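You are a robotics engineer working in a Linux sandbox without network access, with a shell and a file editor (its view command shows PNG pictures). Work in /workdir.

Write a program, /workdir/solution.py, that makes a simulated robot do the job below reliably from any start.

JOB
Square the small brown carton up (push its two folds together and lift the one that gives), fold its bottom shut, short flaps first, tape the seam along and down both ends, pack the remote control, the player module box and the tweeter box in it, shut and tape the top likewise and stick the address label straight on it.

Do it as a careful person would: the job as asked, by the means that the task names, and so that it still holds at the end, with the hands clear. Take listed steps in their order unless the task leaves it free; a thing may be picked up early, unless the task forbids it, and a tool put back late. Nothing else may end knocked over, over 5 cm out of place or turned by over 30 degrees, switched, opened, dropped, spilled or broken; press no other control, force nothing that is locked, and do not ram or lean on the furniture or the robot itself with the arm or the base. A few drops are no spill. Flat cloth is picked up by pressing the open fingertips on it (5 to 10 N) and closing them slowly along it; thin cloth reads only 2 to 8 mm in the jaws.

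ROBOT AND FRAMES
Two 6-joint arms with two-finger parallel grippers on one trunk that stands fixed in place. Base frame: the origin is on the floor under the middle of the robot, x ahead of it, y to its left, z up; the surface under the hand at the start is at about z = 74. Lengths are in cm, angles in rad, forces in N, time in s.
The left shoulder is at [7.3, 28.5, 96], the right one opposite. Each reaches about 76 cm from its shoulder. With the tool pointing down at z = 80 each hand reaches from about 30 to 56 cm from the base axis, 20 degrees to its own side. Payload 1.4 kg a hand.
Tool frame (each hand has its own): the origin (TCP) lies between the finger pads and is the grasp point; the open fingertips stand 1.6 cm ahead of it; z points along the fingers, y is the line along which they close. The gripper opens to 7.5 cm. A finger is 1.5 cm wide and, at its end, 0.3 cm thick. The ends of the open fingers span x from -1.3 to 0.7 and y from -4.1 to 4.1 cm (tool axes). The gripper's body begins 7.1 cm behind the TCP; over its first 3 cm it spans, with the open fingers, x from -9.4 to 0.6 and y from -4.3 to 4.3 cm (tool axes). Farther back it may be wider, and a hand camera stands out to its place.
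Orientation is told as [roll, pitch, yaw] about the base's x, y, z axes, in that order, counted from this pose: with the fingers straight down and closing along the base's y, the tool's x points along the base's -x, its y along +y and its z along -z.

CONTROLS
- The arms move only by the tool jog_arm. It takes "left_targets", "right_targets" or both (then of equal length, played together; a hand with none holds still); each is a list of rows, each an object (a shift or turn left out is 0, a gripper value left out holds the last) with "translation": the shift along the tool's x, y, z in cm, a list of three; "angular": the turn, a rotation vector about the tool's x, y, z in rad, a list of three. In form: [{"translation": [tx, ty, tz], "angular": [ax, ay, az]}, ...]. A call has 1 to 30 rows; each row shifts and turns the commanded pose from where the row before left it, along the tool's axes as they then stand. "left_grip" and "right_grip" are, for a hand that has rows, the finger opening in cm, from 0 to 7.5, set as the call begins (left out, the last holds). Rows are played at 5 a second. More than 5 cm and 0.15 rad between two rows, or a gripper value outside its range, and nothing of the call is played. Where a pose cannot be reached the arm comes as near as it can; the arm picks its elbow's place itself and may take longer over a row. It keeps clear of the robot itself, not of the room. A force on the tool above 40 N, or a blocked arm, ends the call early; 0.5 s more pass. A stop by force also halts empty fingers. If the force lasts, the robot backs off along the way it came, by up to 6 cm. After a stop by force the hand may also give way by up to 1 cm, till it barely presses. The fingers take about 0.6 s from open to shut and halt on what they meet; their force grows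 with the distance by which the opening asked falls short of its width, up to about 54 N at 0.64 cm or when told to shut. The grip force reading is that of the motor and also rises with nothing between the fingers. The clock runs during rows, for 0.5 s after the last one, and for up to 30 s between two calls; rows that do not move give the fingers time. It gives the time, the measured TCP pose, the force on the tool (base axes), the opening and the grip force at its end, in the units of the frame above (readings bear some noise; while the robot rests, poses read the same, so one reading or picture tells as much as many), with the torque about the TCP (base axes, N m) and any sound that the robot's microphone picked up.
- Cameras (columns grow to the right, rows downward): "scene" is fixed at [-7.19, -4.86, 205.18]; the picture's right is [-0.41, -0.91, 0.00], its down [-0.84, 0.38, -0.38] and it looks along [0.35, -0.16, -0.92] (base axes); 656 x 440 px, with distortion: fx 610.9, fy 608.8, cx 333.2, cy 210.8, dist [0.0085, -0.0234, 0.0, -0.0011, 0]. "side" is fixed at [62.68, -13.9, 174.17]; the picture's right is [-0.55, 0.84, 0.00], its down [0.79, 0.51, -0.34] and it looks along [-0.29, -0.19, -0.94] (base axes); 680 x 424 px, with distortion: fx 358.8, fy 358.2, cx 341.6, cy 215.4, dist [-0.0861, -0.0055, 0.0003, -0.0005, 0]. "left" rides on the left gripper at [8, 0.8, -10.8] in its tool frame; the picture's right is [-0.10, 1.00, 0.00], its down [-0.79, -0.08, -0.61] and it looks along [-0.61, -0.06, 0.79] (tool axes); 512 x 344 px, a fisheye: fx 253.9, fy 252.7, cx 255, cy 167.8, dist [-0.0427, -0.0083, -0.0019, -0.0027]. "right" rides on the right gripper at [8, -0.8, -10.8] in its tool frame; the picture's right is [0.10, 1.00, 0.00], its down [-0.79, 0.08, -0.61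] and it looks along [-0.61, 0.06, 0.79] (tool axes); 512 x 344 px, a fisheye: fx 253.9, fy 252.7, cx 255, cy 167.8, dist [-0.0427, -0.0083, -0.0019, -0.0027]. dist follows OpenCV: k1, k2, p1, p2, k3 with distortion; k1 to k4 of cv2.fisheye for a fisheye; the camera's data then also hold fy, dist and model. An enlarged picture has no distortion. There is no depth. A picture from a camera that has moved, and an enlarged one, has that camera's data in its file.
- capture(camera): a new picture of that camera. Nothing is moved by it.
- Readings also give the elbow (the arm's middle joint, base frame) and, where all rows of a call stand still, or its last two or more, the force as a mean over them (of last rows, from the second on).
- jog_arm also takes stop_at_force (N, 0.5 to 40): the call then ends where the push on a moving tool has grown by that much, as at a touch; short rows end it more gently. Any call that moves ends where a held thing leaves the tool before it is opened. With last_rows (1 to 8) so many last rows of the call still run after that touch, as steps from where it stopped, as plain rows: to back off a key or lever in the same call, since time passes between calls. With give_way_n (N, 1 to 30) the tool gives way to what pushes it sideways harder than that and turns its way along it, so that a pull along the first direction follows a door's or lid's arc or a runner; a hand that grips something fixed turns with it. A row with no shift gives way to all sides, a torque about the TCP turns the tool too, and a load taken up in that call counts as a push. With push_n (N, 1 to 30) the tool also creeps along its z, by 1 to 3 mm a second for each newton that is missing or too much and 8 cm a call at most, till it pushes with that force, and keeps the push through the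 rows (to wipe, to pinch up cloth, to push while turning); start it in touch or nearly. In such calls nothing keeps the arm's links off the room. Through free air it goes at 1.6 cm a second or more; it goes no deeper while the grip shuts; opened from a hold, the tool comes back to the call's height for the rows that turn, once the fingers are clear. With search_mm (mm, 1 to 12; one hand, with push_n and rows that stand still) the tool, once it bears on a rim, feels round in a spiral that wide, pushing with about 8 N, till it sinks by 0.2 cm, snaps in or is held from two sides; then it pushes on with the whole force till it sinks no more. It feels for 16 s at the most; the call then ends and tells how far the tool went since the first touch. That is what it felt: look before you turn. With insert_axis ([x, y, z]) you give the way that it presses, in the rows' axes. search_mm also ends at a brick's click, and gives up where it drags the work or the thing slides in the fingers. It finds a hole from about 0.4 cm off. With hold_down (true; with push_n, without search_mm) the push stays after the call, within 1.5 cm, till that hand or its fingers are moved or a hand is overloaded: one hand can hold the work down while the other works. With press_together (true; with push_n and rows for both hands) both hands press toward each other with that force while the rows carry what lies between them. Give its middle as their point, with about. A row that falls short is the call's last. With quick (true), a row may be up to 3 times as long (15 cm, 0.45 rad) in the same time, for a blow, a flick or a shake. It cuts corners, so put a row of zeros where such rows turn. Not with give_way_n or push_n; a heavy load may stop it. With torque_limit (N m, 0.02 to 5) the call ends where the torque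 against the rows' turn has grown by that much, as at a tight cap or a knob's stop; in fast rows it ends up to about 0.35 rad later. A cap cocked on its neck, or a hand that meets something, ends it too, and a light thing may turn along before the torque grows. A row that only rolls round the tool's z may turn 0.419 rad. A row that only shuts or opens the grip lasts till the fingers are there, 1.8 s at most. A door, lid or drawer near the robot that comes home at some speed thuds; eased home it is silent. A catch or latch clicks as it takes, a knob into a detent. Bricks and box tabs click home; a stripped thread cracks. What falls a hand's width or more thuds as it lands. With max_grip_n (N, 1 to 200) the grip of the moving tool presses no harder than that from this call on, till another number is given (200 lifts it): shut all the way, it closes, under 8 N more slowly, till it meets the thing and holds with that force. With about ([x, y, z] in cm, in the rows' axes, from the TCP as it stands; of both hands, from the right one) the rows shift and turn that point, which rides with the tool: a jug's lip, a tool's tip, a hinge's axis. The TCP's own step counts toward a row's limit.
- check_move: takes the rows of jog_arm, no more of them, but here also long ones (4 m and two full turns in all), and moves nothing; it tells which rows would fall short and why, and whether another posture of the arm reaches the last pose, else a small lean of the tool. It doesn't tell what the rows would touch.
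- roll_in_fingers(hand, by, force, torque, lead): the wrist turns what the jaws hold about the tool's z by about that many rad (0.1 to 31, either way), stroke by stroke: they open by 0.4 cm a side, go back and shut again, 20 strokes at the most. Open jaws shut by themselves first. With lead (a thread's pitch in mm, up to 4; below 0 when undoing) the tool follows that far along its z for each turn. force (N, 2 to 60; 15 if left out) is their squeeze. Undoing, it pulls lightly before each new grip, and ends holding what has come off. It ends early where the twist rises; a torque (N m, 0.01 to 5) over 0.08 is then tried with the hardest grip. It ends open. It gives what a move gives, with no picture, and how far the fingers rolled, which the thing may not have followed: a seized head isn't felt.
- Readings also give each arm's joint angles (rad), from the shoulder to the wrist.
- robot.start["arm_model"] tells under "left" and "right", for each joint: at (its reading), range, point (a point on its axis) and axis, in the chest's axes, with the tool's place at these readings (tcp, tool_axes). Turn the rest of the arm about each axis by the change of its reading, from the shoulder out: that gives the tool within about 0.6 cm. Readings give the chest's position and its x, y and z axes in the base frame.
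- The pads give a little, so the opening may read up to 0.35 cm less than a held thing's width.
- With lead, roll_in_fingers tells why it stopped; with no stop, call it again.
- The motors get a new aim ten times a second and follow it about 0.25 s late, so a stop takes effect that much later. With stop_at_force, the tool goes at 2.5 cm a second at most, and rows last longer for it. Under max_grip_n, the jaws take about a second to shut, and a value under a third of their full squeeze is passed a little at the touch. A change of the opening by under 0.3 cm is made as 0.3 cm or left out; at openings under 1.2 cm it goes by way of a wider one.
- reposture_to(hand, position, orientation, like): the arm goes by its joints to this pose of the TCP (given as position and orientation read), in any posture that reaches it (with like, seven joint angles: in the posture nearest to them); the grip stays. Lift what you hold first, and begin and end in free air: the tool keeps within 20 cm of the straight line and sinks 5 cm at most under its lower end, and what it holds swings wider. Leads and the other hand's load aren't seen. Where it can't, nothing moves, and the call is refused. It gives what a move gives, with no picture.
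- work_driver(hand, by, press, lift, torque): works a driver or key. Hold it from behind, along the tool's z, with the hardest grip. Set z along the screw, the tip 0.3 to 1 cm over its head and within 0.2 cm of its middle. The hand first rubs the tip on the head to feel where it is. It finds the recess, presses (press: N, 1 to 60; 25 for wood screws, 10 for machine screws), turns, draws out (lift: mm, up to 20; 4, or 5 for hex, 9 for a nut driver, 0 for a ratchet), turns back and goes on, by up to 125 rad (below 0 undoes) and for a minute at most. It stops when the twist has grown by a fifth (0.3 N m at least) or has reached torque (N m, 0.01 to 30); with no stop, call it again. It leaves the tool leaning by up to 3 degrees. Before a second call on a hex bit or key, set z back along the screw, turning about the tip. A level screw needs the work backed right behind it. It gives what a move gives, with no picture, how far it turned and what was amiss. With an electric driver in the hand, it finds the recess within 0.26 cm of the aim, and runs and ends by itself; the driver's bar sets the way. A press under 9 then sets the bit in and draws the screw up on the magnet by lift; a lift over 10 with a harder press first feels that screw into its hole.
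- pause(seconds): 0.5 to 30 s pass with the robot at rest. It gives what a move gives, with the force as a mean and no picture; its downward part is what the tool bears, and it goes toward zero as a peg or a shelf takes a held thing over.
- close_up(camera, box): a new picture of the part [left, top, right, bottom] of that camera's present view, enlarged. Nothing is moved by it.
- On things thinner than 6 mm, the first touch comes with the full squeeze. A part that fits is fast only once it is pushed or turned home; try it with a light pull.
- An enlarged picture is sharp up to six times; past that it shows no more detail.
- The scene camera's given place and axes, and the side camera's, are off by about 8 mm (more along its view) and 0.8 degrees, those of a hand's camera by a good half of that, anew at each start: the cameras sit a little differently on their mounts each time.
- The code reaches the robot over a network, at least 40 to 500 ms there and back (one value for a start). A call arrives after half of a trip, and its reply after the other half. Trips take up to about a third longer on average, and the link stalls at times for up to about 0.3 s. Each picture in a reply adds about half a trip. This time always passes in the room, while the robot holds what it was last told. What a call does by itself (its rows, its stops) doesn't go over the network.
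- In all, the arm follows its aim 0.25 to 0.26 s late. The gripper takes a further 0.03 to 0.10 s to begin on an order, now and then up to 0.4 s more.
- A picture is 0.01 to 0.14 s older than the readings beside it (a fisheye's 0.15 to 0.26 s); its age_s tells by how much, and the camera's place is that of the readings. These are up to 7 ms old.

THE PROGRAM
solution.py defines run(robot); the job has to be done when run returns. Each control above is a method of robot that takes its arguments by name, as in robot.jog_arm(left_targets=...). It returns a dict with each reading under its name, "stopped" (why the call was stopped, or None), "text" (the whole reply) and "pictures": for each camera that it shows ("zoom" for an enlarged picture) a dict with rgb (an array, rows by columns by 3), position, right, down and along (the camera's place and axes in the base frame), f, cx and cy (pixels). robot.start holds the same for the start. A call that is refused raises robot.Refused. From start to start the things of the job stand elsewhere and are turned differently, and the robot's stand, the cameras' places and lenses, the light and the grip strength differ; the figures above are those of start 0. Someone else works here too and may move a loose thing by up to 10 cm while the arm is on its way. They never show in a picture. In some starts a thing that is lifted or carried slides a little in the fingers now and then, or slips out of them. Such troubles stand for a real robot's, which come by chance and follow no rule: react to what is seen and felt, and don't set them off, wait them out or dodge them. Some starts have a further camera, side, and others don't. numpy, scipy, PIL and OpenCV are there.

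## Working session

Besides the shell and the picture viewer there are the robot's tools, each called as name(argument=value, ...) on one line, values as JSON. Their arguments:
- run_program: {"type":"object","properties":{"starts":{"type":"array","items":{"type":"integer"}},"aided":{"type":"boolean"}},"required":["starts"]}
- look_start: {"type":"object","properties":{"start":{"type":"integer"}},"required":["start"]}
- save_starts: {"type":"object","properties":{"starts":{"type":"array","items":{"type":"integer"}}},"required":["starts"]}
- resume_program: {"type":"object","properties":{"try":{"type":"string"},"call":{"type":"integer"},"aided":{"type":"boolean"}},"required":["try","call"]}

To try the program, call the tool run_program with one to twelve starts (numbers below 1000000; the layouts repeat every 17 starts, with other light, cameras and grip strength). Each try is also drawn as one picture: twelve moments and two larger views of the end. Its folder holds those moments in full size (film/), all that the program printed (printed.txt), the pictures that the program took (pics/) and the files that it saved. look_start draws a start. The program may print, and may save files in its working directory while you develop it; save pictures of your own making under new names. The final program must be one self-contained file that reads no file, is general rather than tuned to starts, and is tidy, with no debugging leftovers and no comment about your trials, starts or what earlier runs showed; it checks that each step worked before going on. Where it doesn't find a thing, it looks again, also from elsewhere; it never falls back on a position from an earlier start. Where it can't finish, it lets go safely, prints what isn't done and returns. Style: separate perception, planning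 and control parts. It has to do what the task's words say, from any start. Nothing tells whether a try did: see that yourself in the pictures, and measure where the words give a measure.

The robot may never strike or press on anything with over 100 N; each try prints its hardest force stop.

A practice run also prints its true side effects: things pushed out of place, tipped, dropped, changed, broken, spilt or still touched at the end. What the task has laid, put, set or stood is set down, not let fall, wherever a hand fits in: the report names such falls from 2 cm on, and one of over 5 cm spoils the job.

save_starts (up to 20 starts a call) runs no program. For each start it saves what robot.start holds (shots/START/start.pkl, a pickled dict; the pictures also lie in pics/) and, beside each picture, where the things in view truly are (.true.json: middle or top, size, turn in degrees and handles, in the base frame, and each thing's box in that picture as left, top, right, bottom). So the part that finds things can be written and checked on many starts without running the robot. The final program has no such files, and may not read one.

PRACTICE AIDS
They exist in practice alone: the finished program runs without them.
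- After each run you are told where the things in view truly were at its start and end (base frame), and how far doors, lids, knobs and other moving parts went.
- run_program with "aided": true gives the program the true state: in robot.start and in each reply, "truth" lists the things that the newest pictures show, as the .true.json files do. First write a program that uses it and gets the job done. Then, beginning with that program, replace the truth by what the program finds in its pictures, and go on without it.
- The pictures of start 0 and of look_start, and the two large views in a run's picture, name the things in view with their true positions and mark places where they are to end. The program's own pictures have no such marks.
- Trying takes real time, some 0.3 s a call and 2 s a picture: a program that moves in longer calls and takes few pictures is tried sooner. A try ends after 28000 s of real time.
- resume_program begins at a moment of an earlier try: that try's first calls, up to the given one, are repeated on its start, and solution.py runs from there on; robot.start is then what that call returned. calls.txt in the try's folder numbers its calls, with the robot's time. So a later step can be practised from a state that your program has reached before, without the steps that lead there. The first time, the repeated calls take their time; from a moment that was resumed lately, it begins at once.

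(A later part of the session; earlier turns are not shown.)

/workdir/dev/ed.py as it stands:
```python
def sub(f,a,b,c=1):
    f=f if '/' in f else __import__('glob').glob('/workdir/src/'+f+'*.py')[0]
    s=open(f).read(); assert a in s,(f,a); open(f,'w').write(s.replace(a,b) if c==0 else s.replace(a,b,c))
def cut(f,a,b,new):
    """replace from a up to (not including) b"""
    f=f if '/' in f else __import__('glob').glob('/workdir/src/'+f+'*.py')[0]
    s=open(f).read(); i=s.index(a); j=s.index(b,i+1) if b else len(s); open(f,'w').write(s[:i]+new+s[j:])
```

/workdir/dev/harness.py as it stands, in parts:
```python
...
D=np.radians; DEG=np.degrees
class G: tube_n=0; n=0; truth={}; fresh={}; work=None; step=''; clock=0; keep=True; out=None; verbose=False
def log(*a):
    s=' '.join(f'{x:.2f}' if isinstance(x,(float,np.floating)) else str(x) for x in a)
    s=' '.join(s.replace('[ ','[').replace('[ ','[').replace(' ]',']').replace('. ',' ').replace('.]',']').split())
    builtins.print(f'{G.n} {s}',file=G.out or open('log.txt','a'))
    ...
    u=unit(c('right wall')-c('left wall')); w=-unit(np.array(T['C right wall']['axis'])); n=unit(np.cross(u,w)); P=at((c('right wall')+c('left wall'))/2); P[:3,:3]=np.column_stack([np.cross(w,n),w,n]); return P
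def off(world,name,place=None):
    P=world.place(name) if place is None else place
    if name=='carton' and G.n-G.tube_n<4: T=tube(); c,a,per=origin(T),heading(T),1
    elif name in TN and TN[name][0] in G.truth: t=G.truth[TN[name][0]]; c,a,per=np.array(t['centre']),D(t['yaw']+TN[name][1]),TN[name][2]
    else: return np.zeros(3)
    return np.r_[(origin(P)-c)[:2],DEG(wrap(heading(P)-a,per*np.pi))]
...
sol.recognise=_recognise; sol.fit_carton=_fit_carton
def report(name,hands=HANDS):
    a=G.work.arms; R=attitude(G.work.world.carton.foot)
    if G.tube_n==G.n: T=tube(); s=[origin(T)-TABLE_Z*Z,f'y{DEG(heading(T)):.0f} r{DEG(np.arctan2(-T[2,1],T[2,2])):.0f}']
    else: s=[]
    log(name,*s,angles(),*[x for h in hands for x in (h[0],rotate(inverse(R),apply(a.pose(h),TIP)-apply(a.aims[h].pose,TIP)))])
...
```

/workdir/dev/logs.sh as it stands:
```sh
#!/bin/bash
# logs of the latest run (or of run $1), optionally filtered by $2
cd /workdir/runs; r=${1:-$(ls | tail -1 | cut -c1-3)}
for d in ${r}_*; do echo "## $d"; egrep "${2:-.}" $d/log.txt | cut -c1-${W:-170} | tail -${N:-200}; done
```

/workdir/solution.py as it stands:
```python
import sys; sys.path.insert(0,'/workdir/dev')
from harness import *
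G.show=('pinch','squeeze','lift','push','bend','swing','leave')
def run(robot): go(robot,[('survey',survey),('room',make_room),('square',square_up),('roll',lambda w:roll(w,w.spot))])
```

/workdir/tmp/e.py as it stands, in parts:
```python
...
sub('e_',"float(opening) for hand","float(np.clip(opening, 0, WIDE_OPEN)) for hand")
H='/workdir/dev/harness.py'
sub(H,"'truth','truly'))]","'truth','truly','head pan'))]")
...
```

run_program(starts=[0,2,4,7], aided=true)

```text
start 0: the program ran to its end; ended at 0 s after 0 calls; force stops 0; side effects: none; picture: runs/048_start0/film.png
truly, at the start (base frame, cm): small brown carton middle [29.0, -20.1, 74.2], turned -108.0 degrees; remote control middle [52.7, -26.6, 74.9], turned 166.0 degrees; small brown carton inside top [25.0, -18.8, 81.3], turned -108.0 degrees; player module box middle [52.0, -10.0, 75.4], turned 14.0 degrees; tweeter box middle [40.9, -7.2, 75.8], turned -176.0 degrees; address label middle [69.0, -8.2, 81.5], turned -141.0 degrees; small brown carton back wall middle [24.6, -33.4, 75.1], turned to 178.0 degrees (shut 90.0, open 0.0); small brown carton back top flap middle [32.6, -36.0, 75.1], turned to 0.0 degrees (shut 90.0, open 0.0); small brown carton back bottom flap middle [16.6, -30.7, 75.1], turned to 0.0 degrees (shut 90.0, open 0.0); small brown carton left bottom flap middle [22.3, -14.7, 74.8], turned to 0.0 degrees (shut 90.0, open 0.0); small brown carton left wall middle [29.9, -17.2, 74.8], turned to 2.0 degrees (shut 90.0, open 0.0); small brown carton front top flap middle [36.9, -22.7, 74.2], turned to 0.0 degrees (shut 90.0, open 0.0); small brown carton front bottom flap middle [21.0, -17.5, 74.2], turned to 0.0 degrees (shut 90.0, open 0.0); small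 brown carton left top flap middle [37.5, -19.7, 74.8], turned to 0.0 degrees (shut 90.0, open 0.0); red tape gun middle [14.3, -51.4, 76.9], turned -26.0 degrees; carton leaflet middle [56.1, -52.1, 87.3], turned -128.0 degrees
truly, at the end (base frame, cm): small brown carton middle [29.0, -20.1, 74.2], turned -108.0 degrees; remote control middle [52.7, -26.6, 74.9], turned 166.0 degrees; small brown carton inside top [25.0, -18.8, 81.3], turned -108.0 degrees; player module box middle [52.0, -10.0, 75.4], turned 14.0 degrees; tweeter box middle [40.9, -7.2, 75.8], turned -176.0 degrees; address label middle [69.0, -8.2, 81.5], turned -141.0 degrees; small brown carton back wall middle [24.6, -33.4, 75.1], turned to 178.0 degrees (shut 90.0, open 0.0); small brown carton back top flap middle [32.6, -36.0, 75.1], turned to 0.0 degrees (shut 90.0, open 0.0); small brown carton back bottom flap middle [16.6, -30.7, 75.1], turned to 0.0 degrees (shut 90.0, open 0.0); small brown carton left bottom flap middle [22.3, -14.7, 74.8], turned to 0.0 degrees (shut 90.0, open 0.0); small brown carton left wall middle [29.9, -17.2, 74.8], turned to 2.0 degrees (shut 90.0, open 0.0); small brown carton front top flap middle [36.9, -22.7, 74.2], turned to 0.0 degrees (shut 90.0, open 0.0); small brown carton front bottom flap middle [21.0, -17.5, 74.2], turned to 0.0 degrees (shut 90.0, open 0.0); small brown carton left top flap middle [37.5, -19.7, 74.8], turned to 0.0 degrees (shut 90.0, open 0.0); red tape gun middle [14.3, -51.4, 76.9], turned -26.0 degrees; carton leaflet middle [56.1, -52.1, 87.3], turned -128.0 degrees
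truly, parts that move: small brown carton back wall turns from 90 (shut) to 0 (open) degrees: 178 at the start, 178 to 178 on the way, 178 at the end; small brown carton back top flap turns from 90 (shut) to 0 (open) degrees: 0 at the start, 0 to 0 on the way, 0 at the end; small brown carton back bottom flap turns from 90 (shut) to 0 (open) degrees: 0 at the start, 0 to 0 on the way, 0 at the end; small brown carton left bottom flap turns from 90 (shut) to 0 (open) degrees: 0 at the start, 0 to 0 on the way, 0 at the end; small brown carton left wall turns from 90 (shut) to 0 (open) degrees: 2 at the start, 2 to 2 on the way, 2 at the end; small brown carton front top flap turns from 90 (shut) to 0 (open) degrees: 0 at the start, 0 to 0 on the way, 0 at the end; small brown carton front bottom flap turns from 90 (shut) to 0 (open) degrees: 0 at the start, 0 to 0 on the way, 0 at the end; small brown carton left top flap turns from 90 (shut) to 0 (open) degrees: 0 at the start, 0 to 0 on the way, 0 at the end

start 2: the program ran to its end; ended at 0 s after 0 calls; force stops 0; side effects: none; picture: runs/048_start2/film.png
truly, at the start (base frame, cm): small brown carton middle [25.4, 3.5, 74.2], turned -82.0 degrees; remote control middle [48.9, 15.4, 74.9], turned 88.0 degrees; small brown carton inside top [21.2, 2.8, 81.3], turned -82.0 degrees; player module box middle [38.6, 40.5, 75.4], turned 109.0 degrees; tweeter box middle [31.4, 21.9, 75.8], turned 38.0 degrees; address label middle [48.4, 37.5, 81.5], turned -86.0 degrees; small brown carton left wall middle [25.0, 6.4, 74.8], turned to 2.0 degrees (shut 90.0, open 0.0); small brown carton left top flap middle [32.9, 7.6, 74.8], turned to 0.0 degrees (shut 90.0, open 0.0); small brown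 carton front top flap middle [33.7, 4.7, 74.2], turned to 0.0 degrees (shut 90.0, open 0.0); small brown carton left bottom flap middle [17.1, 5.3, 74.8], turned to 0.0 degrees (shut 90.0, open 0.0); small brown carton front bottom flap middle [17.1, 2.2, 74.2], turned to 0.0 degrees (shut 90.0, open 0.0); small brown carton back wall middle [27.4, -10.4, 75.1], turned to 178.0 degrees (shut 90.0, open 0.0); small brown carton back top flap middle [35.7, -9.2, 75.1], turned to 0.0 degrees (shut 90.0, open 0.0); small brown carton back bottom flap middle [19.2, -11.6, 75.1], turned to 0.0 degrees (shut 90.0, open 0.0); label feeder middle [51.7, 37.7, 77.7], turned -86.0 degrees; red tape gun middle [35.4, -36.9, 76.9], turned 6.0 degrees
truly, at the end (base frame, cm): small brown carton middle [25.4, 3.5, 74.2], turned -82.0 degrees; remote control middle [48.9, 15.4, 74.9], turned 88.0 degrees; small brown carton inside top [21.2, 2.8, 81.3], turned -82.0 degrees; player module box middle [38.6, 40.5, 75.4], turned 109.0 degrees; tweeter box middle [31.4, 21.9, 75.8], turned 38.0 degrees; address label middle [48.4, 37.5, 81.5], turned -86.0 degrees; small brown carton left wall middle [25.0, 6.4, 74.8], turned to 2.0 degrees (shut 90.0, open 0.0); small brown carton left top flap middle [32.9, 7.6, 74.8], turned to 0.0 degrees (shut 90.0, open 0.0); small brown carton front top flap middle [33.7, 4.7, 74.2], turned to 0.0 degrees (shut 90.0, open 0.0); small brown carton left bottom flap middle [17.1, 5.3, 74.8], turned to 0.0 degrees (shut 90.0, open 0.0); small brown carton front bottom flap middle [17.1, 2.2, 74.2], turned to 0.0 degrees (shut 90.0, open 0.0); small brown carton back wall middle [27.4, -10.4, 75.1], turned to 178.0 degrees (shut 90.0, open 0.0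); small brown carton back top flap middle [35.7, -9.2, 75.1], turned to 0.0 degrees (shut 90.0, open 0.0); small brown carton back bottom flap middle [19.2, -11.6, 75.1], turned to 0.0 degrees (shut 90.0, open 0.0); label feeder middle [51.7, 37.7, 77.7], turned -86.0 degrees; red tape gun middle [35.4, -36.9, 76.9], turned 6.0 degrees
truly, parts that move: small brown carton left wall turns from 90 (shut) to 0 (open) degrees: 2 at the start, 2 to 2 on the way, 2 at the end; small brown carton left top flap turns from 90 (shut) to 0 (open) degrees: 0 at the start, 0 to 0 on the way, 0 at the end; small brown carton front top flap turns from 90 (shut) to 0 (open) degrees: 0 at the start, 0 to 0 on the way, 0 at the end; small brown carton left bottom flap turns from 90 (shut) to 0 (open) degrees: 0 at the start, 0 to 0 on the way, 0 at the end; small brown carton front bottom flap turns from 90 (shut) to 0 (open) degrees: 0 at the start, 0 to 0 on the way, 0 at the end; small brown carton back wall turns from 90 (shut) to 0 (open) degrees: 178 at the start, 178 to 178 on the way, 178 at the end; small brown carton back top flap turns from 90 (shut) to 0 (open) degrees: 0 at the start, 0 to 0 on the way, 0 at the end; small brown carton back bottom flap turns from 90 (shut) to 0 (open) degrees: 0 at the start, 0 to 0 on the way, 0 at the end

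start 4: the program ran to its end; ended at 0 s after 0 calls; force stops 0; side effects: none; picture: runs/048_start4/film.png
truly, at the start (base frame, cm): small brown carton middle [39.6, -22.9, 74.2], turned -128.0 degrees; remote control middle [50.0, 3.1, 74.9], turned -156.0 degrees; small brown carton inside top [36.3, -20.4, 81.3], turned -128.0 degrees; player module box middle [59.2, 7.9, 75.4], turned -39.0 degrees; tweeter box middle [36.0, -0.9, 75.8], turned -93.0 degrees; address label middle [64.8, -4.7, 81.5], turned -103.0 degrees; small brown carton back bottom flap middle [24.5, -28.9, 75.1], turned to 0.0 degrees (shut 90.0, open 0.0); small brown carton back wall middle [31.1, -34.0, 75.1], turned to 178.0 degrees (shut 90.0, open 0.0); small brown carton front bottom flap middle [33.0, -17.8, 74.2], turned to 0.0 degrees (shut 90.0, open 0.0); small brown carton left bottom flap middle [35.2, -15.7, 74.8], turned to 0.0 degrees (shut 90.0, open 0.0); small brown carton left wall middle [41.5, -20.6, 74.8], turned to 2.0 degrees (shut 90.0, open 0.0); small brown carton back top flap middle [37.8, -39.1, 75.1], turned to 0.0 degrees (shut 90.0, open 0.0); small brown carton front top flap middle [46.3, -28.1, 74.2], turned to 0.0 degrees (shut 90.0, open 0.0); small brown carton left top flap middle [47.8, -25.4, 74.8], turned to 0.0 degrees (shut 90.0, open 0.0); carton leaflet middle [58.2, -46.1, 87.3], turned -136.0 degrees; red tape gun middle [9.5, -55.9, 76.9], turned -15.0 degrees
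truly, at the end (base frame, cm): small brown carton middle [39.6, -22.9, 74.2], turned -128.0 degrees; remote control middle [50.0, 3.1, 74.9], turned -156.0 degrees; small brown carton inside top [36.3, -20.4, 81.3], turned -128.0 degrees; player module box middle [59.2, 7.9, 75.4], turned -39.0 degrees; tweeter box middle [36.0, -0.9, 75.8], turned -93.0 degrees; address label middle [64.8, -4.7, 81.5], turned -103.0 degrees; small brown carton back bottom flap middle [24.5, -28.9, 75.1], turned to 0.0 degrees (shut 90.0, open 0.0); small brown carton back wall middle [31.1, -34.0, 75.1], turned to 178.0 degrees (shut 90.0, open 0.0); small brown carton front bottom flap middle [33.0, -17.8, 74.2], turned to 0.0 degrees (shut 90.0, open 0.0); small brown carton left bottom flap middle [35.2, -15.7, 74.8], turned to 0.0 degrees (shut 90.0, open 0.0); small brown carton left wall middle [41.5, -20.6, 74.8], turned to 2.0 degrees (shut 90.0, open 0.0); small brown carton back top flap middle [37.8, -39.1, 75.1], turned to 0.0 degrees (shut 90.0, open 0.0); small brown carton front top flap middle [46.3, -28.1, 74.2], turned to 0.0 degrees (shut 90.0, open 0.0); small brown carton left top flap middle [47.8, -25.4, 74.8], turned to 0.0 degrees (shut 90.0, open 0.0); carton leaflet middle [58.2, -46.1, 87.3], turned -136.0 degrees; red tape gun middle [9.5, -55.9, 76.9], turned -15.0 degrees
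truly, parts that move: small brown carton back bottom flap turns from 90 (shut) to 0 (open) degrees: 0 at the start, 0 to 0 on the way, 0 at the end; small brown carton back wall turns from 90 (shut) to 0 (open) degrees: 178 at the start, 178 to 178 on the way, 178 at the end; small brown carton front bottom flap turns from 90 (shut) to 0 (open) degrees: 0 at the start, 0 to 0 on the way, 0 at the end; small brown carton left bottom flap turns from 90 (shut) to 0 (open) degrees: 0 at the start, 0 to 0 on the way, 0 at the end; small brown carton left wall turns from 90 (shut) to 0 (open) degrees: 2 at the start, 2 to 2 on the way, 2 at the end; small brown carton back top flap turns from 90 (shut) to 0 (open) degrees: 0 at the start, 0 to 0 on the way, 0 at the end; small brown carton front top flap turns from 90 (shut) to 0 (open) degrees: 0 at the start, 0 to 0 on the way, 0 at the end; small brown carton left top flap turns from 90 (shut) to 0 (open) degrees: 0 at the start, 0 to 0 on the way, 0 at the end

start 7: the program ran to its end; ended at 0 s after 0 calls; force stops 0; side effects: none; picture: runs/048_start7/film.png
truly, at the start (base frame, cm): small brown carton middle [23.8, -21.7, 74.2], turned -123.0 degrees; remote control middle [48.5, -17.2, 74.9], turned -143.0 degrees; small brown carton inside top [20.3, -19.4, 81.3], turned -123.0 degrees; player module box middle [49.4, 7.7, 75.4], turned -43.0 degrees; tweeter box middle [33.3, -6.3, 75.8], turned 35.0 degrees; address label middle [52.7, -6.1, 81.5], turned -136.0 degrees; small brown carton left top flap middle [32.2, -23.6, 74.8], turned to 0.0 degrees (shut 90.0, open 0.0); small brown carton front top flap middle [30.9, -26.3, 74.2], turned to 0.0 degrees (shut 90.0,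 open 0.0); carton leaflet middle [50.6, -45.7, 87.3], turned -127.0 degrees; small brown carton left wall middle [25.5, -19.2, 74.8], turned to 2.0 degrees (shut 90.0, open 0.0); small brown carton back top flap middle [23.2, -38.0, 75.1], turned to 0.0 degrees (shut 90.0, open 0.0); small brown carton left bottom flap middle [18.8, -14.9, 74.8], turned to 0.0 degrees (shut 90.0, open 0.0); small brown carton front bottom flap middle [16.8, -17.2, 74.2], turned to 0.0 degrees (shut 90.0, open 0.0); small brown carton back wall middle [16.2, -33.5, 75.1], turned to 178.0 degrees (shut 90.0, open 0.0); label feeder middle [55.0, -8.5, 77.7], turned -136.0 degrees; small brown carton back bottom flap middle [9.2, -28.9, 75.1], turned to 0.0 degrees (shut 90.0, open 0.0)
truly, at the end (base frame, cm): small brown carton middle [23.8, -21.7, 74.2], turned -123.0 degrees; remote control middle [48.5, -17.2, 74.9], turned -143.0 degrees; small brown carton inside top [20.3, -19.4, 81.3], turned -123.0 degrees; player module box middle [49.4, 7.7, 75.4], turned -43.0 degrees; tweeter box middle [33.3, -6.3, 75.8], turned 35.0 degrees; address label middle [52.7, -6.1, 81.5], turned -136.0 degrees; small brown carton left top flap middle [32.2, -23.6, 74.8], turned to 0.0 degrees (shut 90.0, open 0.0); small brown carton front top flap middle [30.9, -26.3, 74.2], turned to 0.0 degrees (shut 90.0, open 0.0); carton leaflet middle [50.6, -45.7, 87.3], turned -127.0 degrees; small brown carton left wall middle [25.5, -19.2, 74.8], turned to 2.0 degrees (shut 90.0, open 0.0); small brown carton back top flap middle [23.2, -38.0, 75.1], turned to 0.0 degrees (shut 90.0, open 0.0); small brown carton left bottom flap middle [18.8, -14.9, 74.8], turned to 0.0 degrees (shut 90.0, open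 0.0); small brown carton front bottom flap middle [16.8, -17.2, 74.2], turned to 0.0 degrees (shut 90.0, open 0.0); small brown carton back wall middle [16.2, -33.5, 75.1], turned to 178.0 degrees (shut 90.0, open 0.0); label feeder middle [55.0, -8.5, 77.7], turned -136.0 degrees; small brown carton back bottom flap middle [9.2, -28.9, 75.1], turned to 0.0 degrees (shut 90.0, open 0.0)
truly, parts that move: small brown carton left top flap turns from 90 (shut) to 0 (open) degrees: 0 at the start, 0 to 0 on the way, 0 at the end; small brown carton front top flap turns from 90 (shut) to 0 (open) degrees: 0 at the start, 0 to 0 on the way, 0 at the end; small brown carton left wall turns from 90 (shut) to 0 (open) degrees: 2 at the start, 2 to 2 on the way, 2 at the end; small brown carton back top flap turns from 90 (shut) to 0 (open) degrees: 0 at the start, 0 to 0 on the way, 0 at the end; small brown carton left bottom flap turns from 90 (shut) to 0 (open) degrees: 0 at the start, 0 to 0 on the way, 0 at the end; small brown carton front bottom flap turns from 90 (shut) to 0 (open) degrees: 0 at the start, 0 to 0 on the way, 0 at the end; small brown carton back wall turns from 90 (shut) to 0 (open) degrees: 178 at the start, 178 to 178 on the way, 178 at the end; small brown carton back bottom flap turns from 90 (shut) to 0 (open) degrees: 0 at the start, 0 to 0 on the way, 0 at the end
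```

```bash
cd /workdir && dev/logs.sh
```

```text
## 048_start0
0 == survey t=0 cpu=0
0 FAIL KeyError 'C right wall' survey:1993 seek:1963 sight:1951 recognise:1013
0 == fail t=0 cpu=1
## 048_start2
0 == survey t=0 cpu=1
0 FAIL KeyError 'C right wall' survey:1993 seek:1963 sight:1951 recognise:1013
0 == fail t=0 cpu=1
## 048_start4
0 == survey t=0 cpu=0
0 FAIL KeyError 'C right wall' survey:1993 seek:1963 sight:1951 recognise:1013
0 == fail t=0 cpu=1
## 048_start7
0 == survey t=0 cpu=1
0 FAIL KeyError 'C right wall' survey:1993 seek:1963 sight:1951 recognise:1013
0 == fail t=0 cpu=1
```

```bash
cd /workdir && python3 - <<'E'
import sys; sys.path.insert(0,'dev')
from ed import *
H='/workdir/dev/harness.py'
sub(H,"tube_n=0;","tube_n=-99;")
sub(H,"def off(world","""def safe(default):
    def deco(f):
        def g(*a,**k):
            try: return f(*a,**k)
            except Exception as e: log('DEVERR',f.__name__,repr(e)[:60]); return default
        return g
    return deco
@safe(np.zeros(3))
def off(world""")
sub(H,"def report(name","@safe(None)\ndef report(name")
E
python3 dev/fake.py 2 | tail -1
```

```text
23 == end t=59 cpu=5
```

run_program(starts=[0,2,4], aided=true)

```text
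start 0: the program ran to its end; ended at 192 s after 160 calls; force stops 0; side effects: none; picture: runs/049_start0/film.png
truly, at the start (base frame, cm): small brown carton middle [29.0, -20.1, 74.2], turned -108.0 degrees; remote control middle [52.7, -26.6, 74.9], turned 166.0 degrees; small brown carton inside top [25.0, -18.8, 81.3], turned -108.0 degrees; player module box middle [52.0, -10.0, 75.4], turned 14.0 degrees; tweeter box middle [40.9, -7.2, 75.8], turned -176.0 degrees; address label middle [69.0, -8.2, 81.5], turned -141.0 degrees; small brown carton back wall middle [24.6, -33.4, 75.1], turned to 178.0 degrees (shut 90.0, open 0.0); small brown carton back top flap middle [32.6, -36.0, 75.1], turned to 0.0 degrees (shut 90.0, open 0.0); small brown carton back bottom flap middle [16.6, -30.7, 75.1], turned to 0.0 degrees (shut 90.0, open 0.0); small brown carton left bottom flap middle [22.3, -14.7, 74.8], turned to 0.0 degrees (shut 90.0, open 0.0); small brown carton left wall middle [29.9, -17.2, 74.8], turned to 2.0 degrees (shut 90.0, open 0.0); small brown carton front top flap middle [36.9, -22.7, 74.2], turned to 0.0 degrees (shut 90.0, open 0.0); small brown carton front bottom flap middle [21.0, -17.5, 74.2], turned to 0.0 degrees (shut 90.0, open 0.0); small brown carton left top flap middle [37.5, -19.7, 74.8], turned to 0.0 degrees (shut 90.0, open 0.0); red tape gun middle [14.3, -51.4, 76.9], turned -26.0 degrees; carton leaflet middle [56.1, -52.1, 87.3], turned -128.0 degrees
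truly, at the end (base frame, cm): small brown carton middle [39.7, -9.4, 74.2], turned -106.0 degrees; remote control middle [62.5, -20.6, 74.9], turned 58.0 degrees; small brown carton inside top [35.6, -8.2, 81.3], turned -106.0 degrees; player module box middle [59.8, 2.9, 75.4], turned -35.0 degrees; tweeter box middle [47.9, 6.1, 75.8], turned -121.0 degrees; address label middle [69.0, -8.2, 81.5], turned -141.0 degrees; small brown carton back bottom flap middle [29.5, -14.6, 86.2], turned to 0.0 degrees (shut 90.0, open 0.0); small brown carton back wall middle [37.5, -16.9, 86.2], turned to 124.0 degrees (shut 90.0, open 0.0); small brown carton left bottom flap middle [33.7, -1.2, 80.3], turned to 0.0 degrees (shut 90.0, open 0.0); small brown carton back top flap middle [45.6, -19.2, 86.1], turned to 0.5 degrees (shut 90.0, open 0.0); small brown carton left wall middle [41.4, -3.3, 80.3], turned to 56.0 degrees (shut 90.0, open 0.0); small brown carton right bottom flap middle [28.1, -20.7, 80.1], turned to -0.0 degrees (shut 90.0, open 0.0); small brown carton right wall middle [35.8, -22.9, 80.1], turned to 56.0 degrees (shut 90.0, open 0.0); small brown carton left top flap middle [49.1, -5.5, 80.3], turned to 0.0 degrees (shut 90.0, open 0.0); small brown carton right top flap middle [43.5, -25.1, 80.1], turned to -0.1 degrees (shut 90.0, open 0.0); small brown carton front bottom flap middle [31.6, -7.1, 74.2], turned to 0.0 degrees (shut 90.0, open 0.0)
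truly, parts that move: small brown carton back wall turns from 90 (shut) to 0 (open) degrees: 178 at the start, 45 to 178 on the way, 124 at the end; small brown carton back top flap turns from 90 (shut) to 0 (open) degrees: 0 at the start, 0 to 0.6 on the way, 0.5 at the end; small brown carton back bottom flap turns from 90 (shut) to 0 (open) degrees: 0 at the start, 0 to 0 on the way, 0 at the end; small brown carton left bottom flap turns from 90 (shut) to 0 (open) degrees: 0 at the start, 0 to 0 on the way, 0 at the end; small brown carton left wall turns from 90 (shut) to 0 (open) degrees: 2 at the start, 2 to 135 on the way, 56 at the end; small brown carton front top flap turns from 90 (shut) to 0 (open) degrees: 0 at the start, 0 to 0.1 on the way, 0.1 at the end; small brown carton front bottom flap turns from 90 (shut) to 0 (open) degrees: 0 at the start, 0 to 0 on the way, 0 at the end; small brown carton left top flap turns from 90 (shut) to 0 (open) degrees: 0 at the start, 0 to 0 on the way, 0 at the end

start 2: the program ran to its end; ended at 130 s after 113 calls; force stops 0; side effects: none; picture: runs/049_start2/film.png
truly, at the start (base frame, cm): small brown carton middle [25.4, 3.5, 74.2], turned -82.0 degrees; remote control middle [48.9, 15.4, 74.9], turned 88.0 degrees; small brown carton inside top [21.2, 2.8, 81.3], turned -82.0 degrees; player module box middle [38.6, 40.5, 75.4], turned 109.0 degrees; tweeter box middle [31.4, 21.9, 75.8], turned 38.0 degrees; address label middle [48.4, 37.5, 81.5], turned -86.0 degrees; small brown carton left wall middle [25.0, 6.4, 74.8], turned to 2.0 degrees (shut 90.0, open 0.0); small brown carton left top flap middle [32.9, 7.6, 74.8], turned to 0.0 degrees (shut 90.0, open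 0.0); small brown carton front top flap middle [33.7, 4.7, 74.2], turned to 0.0 degrees (shut 90.0, open 0.0); small brown carton left bottom flap middle [17.1, 5.3, 74.8], turned to 0.0 degrees (shut 90.0, open 0.0); small brown carton front bottom flap middle [17.1, 2.2, 74.2], turned to 0.0 degrees (shut 90.0, open 0.0); small brown carton back wall middle [27.4, -10.4, 75.1], turned to 178.0 degrees (shut 90.0, open 0.0); small brown carton back top flap middle [35.7, -9.2, 75.1], turned to 0.0 degrees (shut 90.0, open 0.0); small brown carton back bottom flap middle [19.2, -11.6, 75.1], turned to 0.0 degrees (shut 90.0, open 0.0); label feeder middle [51.7, 37.7, 77.7], turned -86.0 degrees; red tape gun middle [35.4, -36.9, 76.9], turned 6.0 degrees
truly, at the end (base frame, cm): small brown carton middle [35.1, -2.0, 74.2], turned -90.0 degrees; remote control middle [48.9, 15.8, 74.9], turned 86.0 degrees; small brown carton inside top [30.8, -2.0, 81.4], turned -90.0 degrees; player module box middle [38.6, 40.5, 75.4], turned 109.0 degrees; tweeter box middle [31.2, 22.3, 75.8], turned 43.0 degrees; address label middle [48.4, 37.5, 81.5], turned -86.0 degrees; small brown carton right wall middle [35.1, -19.0, 74.4], turned to 2.0 degrees (shut 90.0, open 0.0); red tape gun middle [31.9, -35.4, 76.9], turned 6.0 degrees; small brown carton back wall middle [35.1, -15.9, 75.1], turned to 178.0 degrees (shut 90.0, open 0.0); small brown carton right bottom flap middle [27.1, -19.0, 74.4], turned to 0.0 degrees (shut 90.0, open 0.0); small brown carton left wall middle [35.1, 1.1, 74.8], turned to 2.0 degrees (shut 90.0, open 0.0); small brown carton back bottom flap middle [26.7, -15.9, 75.1], turned to 0.0 degrees (shut 90.0, open 0.0); small brown carton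 back top flap middle [43.4, -15.9, 75.1], turned to 0.0 degrees (shut 90.0, open 0.0); small brown carton left bottom flap middle [27.1, 1.1, 74.8], turned to 0.1 degrees (shut 90.0, open 0.0); small brown carton left top flap middle [43.1, 1.1, 74.8], turned to 0.1 degrees (shut 90.0, open 0.0); small brown carton front bottom flap middle [26.7, -2.0, 74.2], turned to -0.0 degrees (shut 90.0, open 0.0)
truly, parts that move: small brown carton left wall turns from 90 (shut) to 0 (open) degrees: 2 at the start, 2 to 2.1 on the way, 2 at the end; small brown carton left top flap turns from 90 (shut) to 0 (open) degrees: 0 at the start, 0 to 0.1 on the way, 0.1 at the end; small brown carton front top flap turns from 90 (shut) to 0 (open) degrees: 0 at the start, 0 to 0 on the way, 0 at the end; small brown carton left bottom flap turns from 90 (shut) to 0 (open) degrees: 0 at the start, 0 to 0.1 on the way, 0.1 at the end; small brown carton front bottom flap turns from 90 (shut) to 0 (open) degrees: 0 at the start, 0 to 0 on the way, -0 at the end; small brown carton back wall turns from 90 (shut) to 0 (open) degrees: 178 at the start, 177.9 to 178 on the way, 178 at the end; small brown carton back top flap turns from 90 (shut) to 0 (open) degrees: 0 at the start, 0 to 0 on the way, 0 at the end; small brown carton back bottom flap turns from 90 (shut) to 0 (open) degrees: 0 at the start, 0 to 0 on the way, 0 at the end

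start 4: the program ran to its end; ended at 170 s after 134 calls; force stops 0; side effects: none; picture: runs/049_start4/film.png
truly, at the start (base frame, cm): small brown carton middle [39.6, -22.9, 74.2], turned -128.0 degrees; remote control middle [50.0, 3.1, 74.9], turned -156.0 degrees; small brown carton inside top [36.3, -20.4, 81.3], turned -128.0 degrees; player module box middle [59.2, 7.9, 75.4], turned -39.0 degrees; tweeter box middle [36.0, -0.9, 75.8], turned -93.0 degrees; address label middle [64.8, -4.7, 81.5], turned -103.0 degrees; small brown carton back bottom flap middle [24.5, -28.9, 75.1], turned to 0.0 degrees (shut 90.0, open 0.0); small brown carton back wall middle [31.1, -34.0, 75.1], turned to 178.0 degrees (shut 90.0, open 0.0); small brown carton front bottom flap middle [33.0, -17.8, 74.2], turned to 0.0 degrees (shut 90.0, open 0.0); small brown carton left bottom flap middle [35.2, -15.7, 74.8], turned to 0.0 degrees (shut 90.0, open 0.0); small brown carton left wall middle [41.5, -20.6, 74.8], turned to 2.0 degrees (shut 90.0, open 0.0); small brown carton back top flap middle [37.8, -39.1, 75.1], turned to 0.0 degrees (shut 90.0, open 0.0); small brown carton front top flap middle [46.3, -28.1, 74.2], turned to 0.0 degrees (shut 90.0, open 0.0); small brown carton left top flap middle [47.8, -25.4, 74.8], turned to 0.0 degrees (shut 90.0, open 0.0); carton leaflet middle [58.2, -46.1, 87.3], turned -136.0 degrees; red tape gun middle [9.5, -55.9, 76.9], turned -15.0 degrees
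truly, at the end (base frame, cm): small brown carton middle [36.0, -21.9, 88.5], turned -87.0 degrees; remote control middle [50.0, 3.1, 74.9], turned -156.0 degrees; small brown carton inside top [40.2, -21.6, 81.3], turned -87.0 degrees; player module box middle [59.2, 7.9, 75.4], turned -39.0 degrees; tweeter box middle [50.9, 17.9, 75.8], turned -60.0 degrees; address label middle [64.8, -4.7, 81.5], turned -103.0 degrees; small brown carton right wall middle [36.6, -32.5, 81.3], turned to 86.2 degrees (shut 90.0, open 0.0); small brown carton left wall middle [35.4, -12.1, 81.3], turned to 86.2 degrees (shut 90.0, open 0.0); small brown carton right top flap middle [28.6, -32.9, 81.4], turned to -0.0 degrees (shut 90.0, open 0.0); small brown carton left bottom flap middle [43.4, -11.7, 81.3], turned to 0.0 degrees (shut 90.0, open 0.0); small brown carton left top flap middle [27.4, -12.7, 81.3], turned to 1.3 degrees (shut 90.0, open 0.0); small brown carton right bottom flap middle [44.6, -32.0, 81.4], turned to 0.0 degrees (shut 90.0, open 0.0); small brown carton front bottom flap middle [44.4, -21.4, 88.5], turned to 0.1 degrees (shut 90.0, open 0.0); small brown carton front top flap middle [27.6, -22.3, 88.5], turned to 0.1 degrees (shut 90.0, open 0.0); small brown carton back wall middle [36.0, -22.8, 74.2], turned to 93.8 degrees (shut 90.0, open 0.0); small brown carton back top flap middle [27.7, -23.2, 74.2], turned to 1.1 degrees (shut 90.0, open 0.0)
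truly, parts that move: small brown carton back bottom flap turns from 90 (shut) to 0 (open) degrees: 0 at the start, 0 to 0 on the way, 0 at the end; small brown carton back wall turns from 90 (shut) to 0 (open) degrees: 178 at the start, 45 to 178 on the way, 93.8 at the end; small brown carton front bottom flap turns from 90 (shut) to 0 (open) degrees: 0 at the start, 0 to 0.1 on the way, 0.1 at the end; small brown carton left bottom flap turns from 90 (shut) to 0 (open) degrees: 0 at the start, 0 to 0 on the way, 0 at the end; small brown carton left wall turns from 90 (shut) to 0 (open) degrees: 2 at the start, 2 to 135 on the way, 86.2 at the end; small brown carton back top flap turns from 90 (shut) to 0 (open) degrees: 0 at the start, 0 to 7.9 on the way, 1.1 at the end; small brown carton front top flap turns from 90 (shut) to 0 (open) degrees: 0 at the start, 0 to 0.1 on the way, 0.1 at the end; small brown carton left top flap turns from 90 (shut) to 0 (open) degrees: 0 at the start, 0 to 1.3 on the way, 1.3 at the end
```

```bash
cd /workdir && dev/logs.sh
```

```text
## 049_start0
0 == survey t=0 cpu=0
27 == room t=39 cpu=7
37 lift l [-0.2 -0.1 -0.4]
41 leave l [-0.1 0.1 0]
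51 lift l [-0 -0.1 -0.3]
55 leave l [0.2 0.2 0.2]
67 lift r [0.2 -0.1 -0.2]
71 leave r [0 -0.3 -0.3]
89 leave l [0.2 0.1 -0.1] r [0.1 -0 0.1]
93 == square t=116 cpu=15
100 pinch [37 -22.4 1.5] y-100 r0 Rw9 l [-0.6 0.1 -0.3] r [0.3 -0.1 -0.2]
101 squeeze [37 -22.4 1.6] y-100 r0 Rw10 l [-0.8 -0 -0.4] r [0.5 -0 -0.2]
102 squeeze [36.9 -22.4 1.7] y-100 r0 Rw11 l [-1.1 -0.2 -0.6] r [0.6 -0.1 -0.2]
103 squeeze [36.9 -22.4 1.7] y-100 r0 Rw11 l [-1.3 -0.2 -0.6] r [0.7 -0.3 -0.2]
104 lift [37.8 -17.5 7.2] y-100 r0 Rw76 l [-0.4 0.4 -0.3] r [-0 0 0]
105 leave [37.2 -21.9 3.6] y-100 r0 Rw27 l [-0.2 -0.1 -0.4] r [-0.1 0.2 0]
109 fit leriscsi 0.36 [-0.5 -0.6 0.6] sh2
116 push [38.2 -14.6 7.5] y-99 r0 Rw95 l [-0.3 -0 -0.1] r [0 0 0.1]
118 bend [39.1 -10 5.3] y-100 r0 Rw135 l [0 0.1 -0] r [-0.2 0.2 0.8]
119 leave [37.9 -16.6 7.2] y-100 r0 Rw78 l [0 0.1 -0] r [0.1 -0 -0.1]
123 fit leriscsi 0.47 [0 -0.1 0.3] sh78
123 fit leriscsi 0.26 [-1.3 -5.1 -0.8] sh55
128 fit leriscsi 0.47 [-0 -0 0.6] sh78
130 push [38.2 -14.7 7.3] y-101 r0 Rw98 l [0.2 0.1 0.1] r [0.3 -0.2 -0.3]
132 bend [39.2 -9.8 5.3] y-101 r0 Rw135 l [-0.2 0.1 -0.2] r [-0 0.2 0.8]
133 leave [38 -15.8 7.3] y-101 r0 Rw84 l [-0.2 0.1 -0.2] r [-0.2 -0 0]
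137 fit leriscsi 0.54 [-0.2 -0.6 0.1] sh87
137 == roll t=166 cpu=19
142 fit leriscsi 0.50 [-0.2 -0.5 0.1] sh88
143 pinch [37.8 -16.2 7.2] y-101 r0 Rw80 l [-0.1 0.4 0.4] r [0.1 0.1 -0.1]
144 swing [36.6 -13 7] y-103 r0 Rw72 l [1.2 -0.3 1] r [-2 -0.3 1.3]
146 leave [38.6 -13.1 6.2] y-106 r0 Rw56 l [-0.1 -0.1 -0.4] r [0 -0 0]
150 fit leriscsi 0.12 [2.1 -4.6 1.5] sh88
150 fit leriscsi 0.19 [-2.1 -3.7 0.9] sh93
150 fit leriscsi 0.11 [2.5 -4.8 0.8] sh88
150 fit leriscsi 0.18 [-2.2 -3.5 0.6] sh92
155 fit leriscsi 0.13 [2.1 -5 1.7] sh88
155 fit leriscsi 0.27 [-1.7 -3.4 1] sh91
160 FAIL Trouble the carton is not as expected <lambda>:4 roll:2106 judge:1982
160 == fail t=191 cpu=22
## 049_start2
0 == survey t=0 cpu=0
27 == room t=32 cpu=6
46 leave l [-0 -0.1 -0.2] r [0.1 0.2 -0.1]
50 == square t=54 cpu=12
56 TEXT right hand out of reach, approached as far as the arm can: row 2 (row 2: the arm would meet the robot's body; short by 1.2 cm and 0.0 rad)
57 pinch [33 -8.3 0.6] y-96 r0 l [4.1 0.3 3.3] r [-3.2 -0.8 4]
58 squeeze [33 -8.3 0.6] y-96 r0 l [5.6 0.2 4.6] r [-4.6 -1.8 4.9]
59 squeeze [33 -8.3 0.6] y-96 r0 l [7.2 0.1 6.1] r [-5.9 -3.1 5.9]
60 squeeze [33 -8.3 0.6] y-96 r0 l [8.3 -0.2 7.5] r [-6.8 -3.9 6.8]
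61 lift [33 -8.3 0.6] y-96 r0 l [2.1 0.1 2.1] r [-0.4 -0.1 3.1]
62 leave [33 -8.3 0.6] y-96 r0 l [0.8 0.1 1.1] r [-0.1 0.7 2.2]
66 fit leriscsi 0.29 [0.1 0.5 0.7] sh26
72 TEXT right hand out of reach, approached as far as the arm can: row 3 (row 3: the arm would meet the robot's body; short by 0.5 cm and 0.0 rad)
73 TEXT right hand out of reach, approached as far as the arm can: row 3 (row 3: the arm would meet the robot's body; short by 0.5 cm and 0.017 rad)
73 pinch [33.1 -7.9 0.6] y-96 r0 l [0.7 0.4 0.6] r [0.3 0 -1.1]
74 TEXT right hand out of reach, approached as far as the arm can: row 1 (row 1: the arm would meet the robot's body; short by 1.0 cm and 0.052 rad)
74 squeeze [33.1 -7.9 0.6] y-96 r0 l [1.5 0.2 0.9] r [0.5 0.2 -1.2]
75 TEXT right hand out of reach, approached as far as the arm can: row 1 (row 1: the arm would meet the robot's body; short by 1.0 cm and 0.052 rad)
75 squeeze [33.1 -7.9 0.6] y-96 r0 l [2.2 0.3 1.5] r [0.7 0.3 -1.3]
76 TEXT right hand out of reach, approached as far as the arm can: row 1 (row 1: the arm would meet the robot's body; short by 0.7 cm and 0.035 rad)
76 squeeze [33.1 -7.9 0.6] y-96 r0 l [2.7 0 1.7] r [0.9 0.4 -1.4]
77 lift [33.9 -6.1 0.6] y-95 r0 l [-2.2 0.6 0.2] r [4.3 3.6 -6.3]
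78 leave [35.1 -3.1 0.6] y-91 r0 l [-4.6 -0.2 -1.4] r [5.9 3.4 -2.1]
81 fit lescsi 0.34 [0.1 0.2 0.5] sh28
88 pinch [34.9 -5.9 0.6] y-89 r0 l [2.3 -0.3 1] r [-5 0.5 -0.6]
89 squeeze [34.9 -5.7 0.6] y-89 r0 l [4.6 -0.1 2.8] r [-6.7 1.2 -0.4]
90 squeeze [34.9 -5.7 0.6] y-89 r0 l [6.2 -0.4 4.1] r [-8.4 1.4 0.5]
91 squeeze [34.9 -5.7 0.6] y-89 r0 l [7.4 -0.9 5.2] r [-9.8 1.2 1.4]
92 lift [34.9 -5.7 0.6] y-89 r0 l [1.1 0.1 0.7] r [-1.7 0.8 -2.6]
93 leave [34.9 -5.7 0.6] y-89 r0 l [0 0.3 0] r [-0.5 0.4 -2.9]
97 fit leriscsi 0.30 [-0.2 1.3 -0.1] sh39
104 pinch [35 -7.6 0.8] y-89 r0 l [1.5 0.3 0.5] r [-2 1 0.8]
105 squeeze [35 -7.6 0.8] y-89 r0 l [1.3 0.2 0.4] r [-1.9 1 0.7]
106 squeeze [35 -7.6 0.8] y-89 r0 l [1.2 0.2 0.4] r [-1.8 0.9 0.7]
107 squeeze [35 -8.2 1] y-90 r0 l [1.7 0.1 0.8] r [-3.8 0.4 2.4]
108 lift [35.1 -8.9 0.6] y-90 r0 l [1.1 0.1 0.6] r [-0.1 -1.1 -4]
109 leave [35.1 -8.9 0.6] y-90 r0 l [-0.1 0.1 -0.2] r [1.2 -0.9 -2.8]
113 fit leriscsi 0.44 [0.1 0.1 0.8] sh11
113 FAIL Trouble the hands have no room at the carton square_up:2087 approach:1858
113 == fail t=129 cpu=17
## 049_start4
0 == survey t=0 cpu=0
27 == room t=40 cpu=7
36 see tweet [0.2 -0.2 5.2]
38 lift l [-0.1 -0.4 0.1]
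42 leave l [0.1 0.2 -0]
59 leave l [0.2 -0.1 -0.1] r [0.2 0.2 -0.1]
63 == square t=84 cpu=16
70 pinch [34.6 -21.8 1.3] y-92 r0 Rw8 l [-0.2 -0.3 -0.1] r [1.4 0.7 -0.3]
71 squeeze [34.6 -21.8 1.3] y-92 r0 Rw8 l [-0.4 -0.3 -0.3] r [1.5 0.7 -0.4]
72 squeeze [34.5 -21.8 1.3] y-92 r0 Rw8 l [-0.8 -0.4 -0.5] r [1.8 1 -0.4]
73 squeeze [34.5 -21.8 1.3] y-92 r0 Rw8 l [-0.9 -0.3 -0.7] r [2 1.1 -0.4]
74 lift [35 -16.4 7.2] y-92 r0 Rw77 l [-0.2 -0.1 -0.2] r [0.1 0.5 0.2]
75 leave [35 -20.8 3.6] y-92 r0 Rw27 l [-0.2 -0.2 -0.1] r [0 -0.1 -0.3]
79 fit leriscsi 0.27 [-0.7 -0.8 -1.4] sh2
86 push [35.4 -13.7 7.4] y-92 r0 Rw97 l [-0.2 0.2 0.2] r [-0.2 -0 0.1]
88 bend [35.8 -9.1 5.3] y-92 r0 Rw135 l [-0.2 0.2 -0] r [-0.2 0.1 1.1]
89 leave [35.3 -16 7.2] y-92 r0 Rw79 l [-0.2 0.2 -0] r [-0.1 -0.2 -0.1]
93 fit leriscsi 0.24 [-0.9 -3 0.3] sh51
100 push [35.3 -14 7.2] y-93 r0 Rw100 l [0.4 0.1 0.3] r [-0.1 -0.3 -0]
102 bend [35.9 -9.3 5.3] y-93 r0 Rw135 l [-0.1 0.3 0.1] r [-0.1 0.1 1.1]
103 leave [35.4 -15.5 7.3] y-93 r0 Rw84 l [-0.1 0.3 0.1] r [-0 -0 0]
114 push [35.4 -13.8 7.3] y-93 r0 Rw100 l [0.2 -0.2 -0.1] r [-0.2 -0 0]
116 bend [36 -9.2 5.3] y-93 r0 Rw135 l [-0.3 0.1 -0.2] r [-0.2 0.3 1.1]
117 leave [35.5 -15 7.4] y-93 r0 Rw87 l [-0.3 0.1 -0.2] r [-0.2 0 0]
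121 == roll t=150 cpu=21
127 pinch [35.6 -15 7.5] y-93 r0 Rw88 l [-0.4 0 -0.3] r [0.2 0.3 0.3]
128 swing [28.8 -21.9 15] y-92 r110 Rw88 l [-0.3 0 -0.1] r [0.1 0.2 -0.1]
130 leave [36 -22.3 7.3] y-87 r180 Rw86 l [-0.2 -0.1 -0.3] r [0.3 0.1 -0]
134 fit leriscsi 0.14 [4 -0.3 -0.6] sh89
134 FAIL Trouble the carton did not turn over <lambda>:4 roll:2107
134 == fail t=169 cpu=22
```

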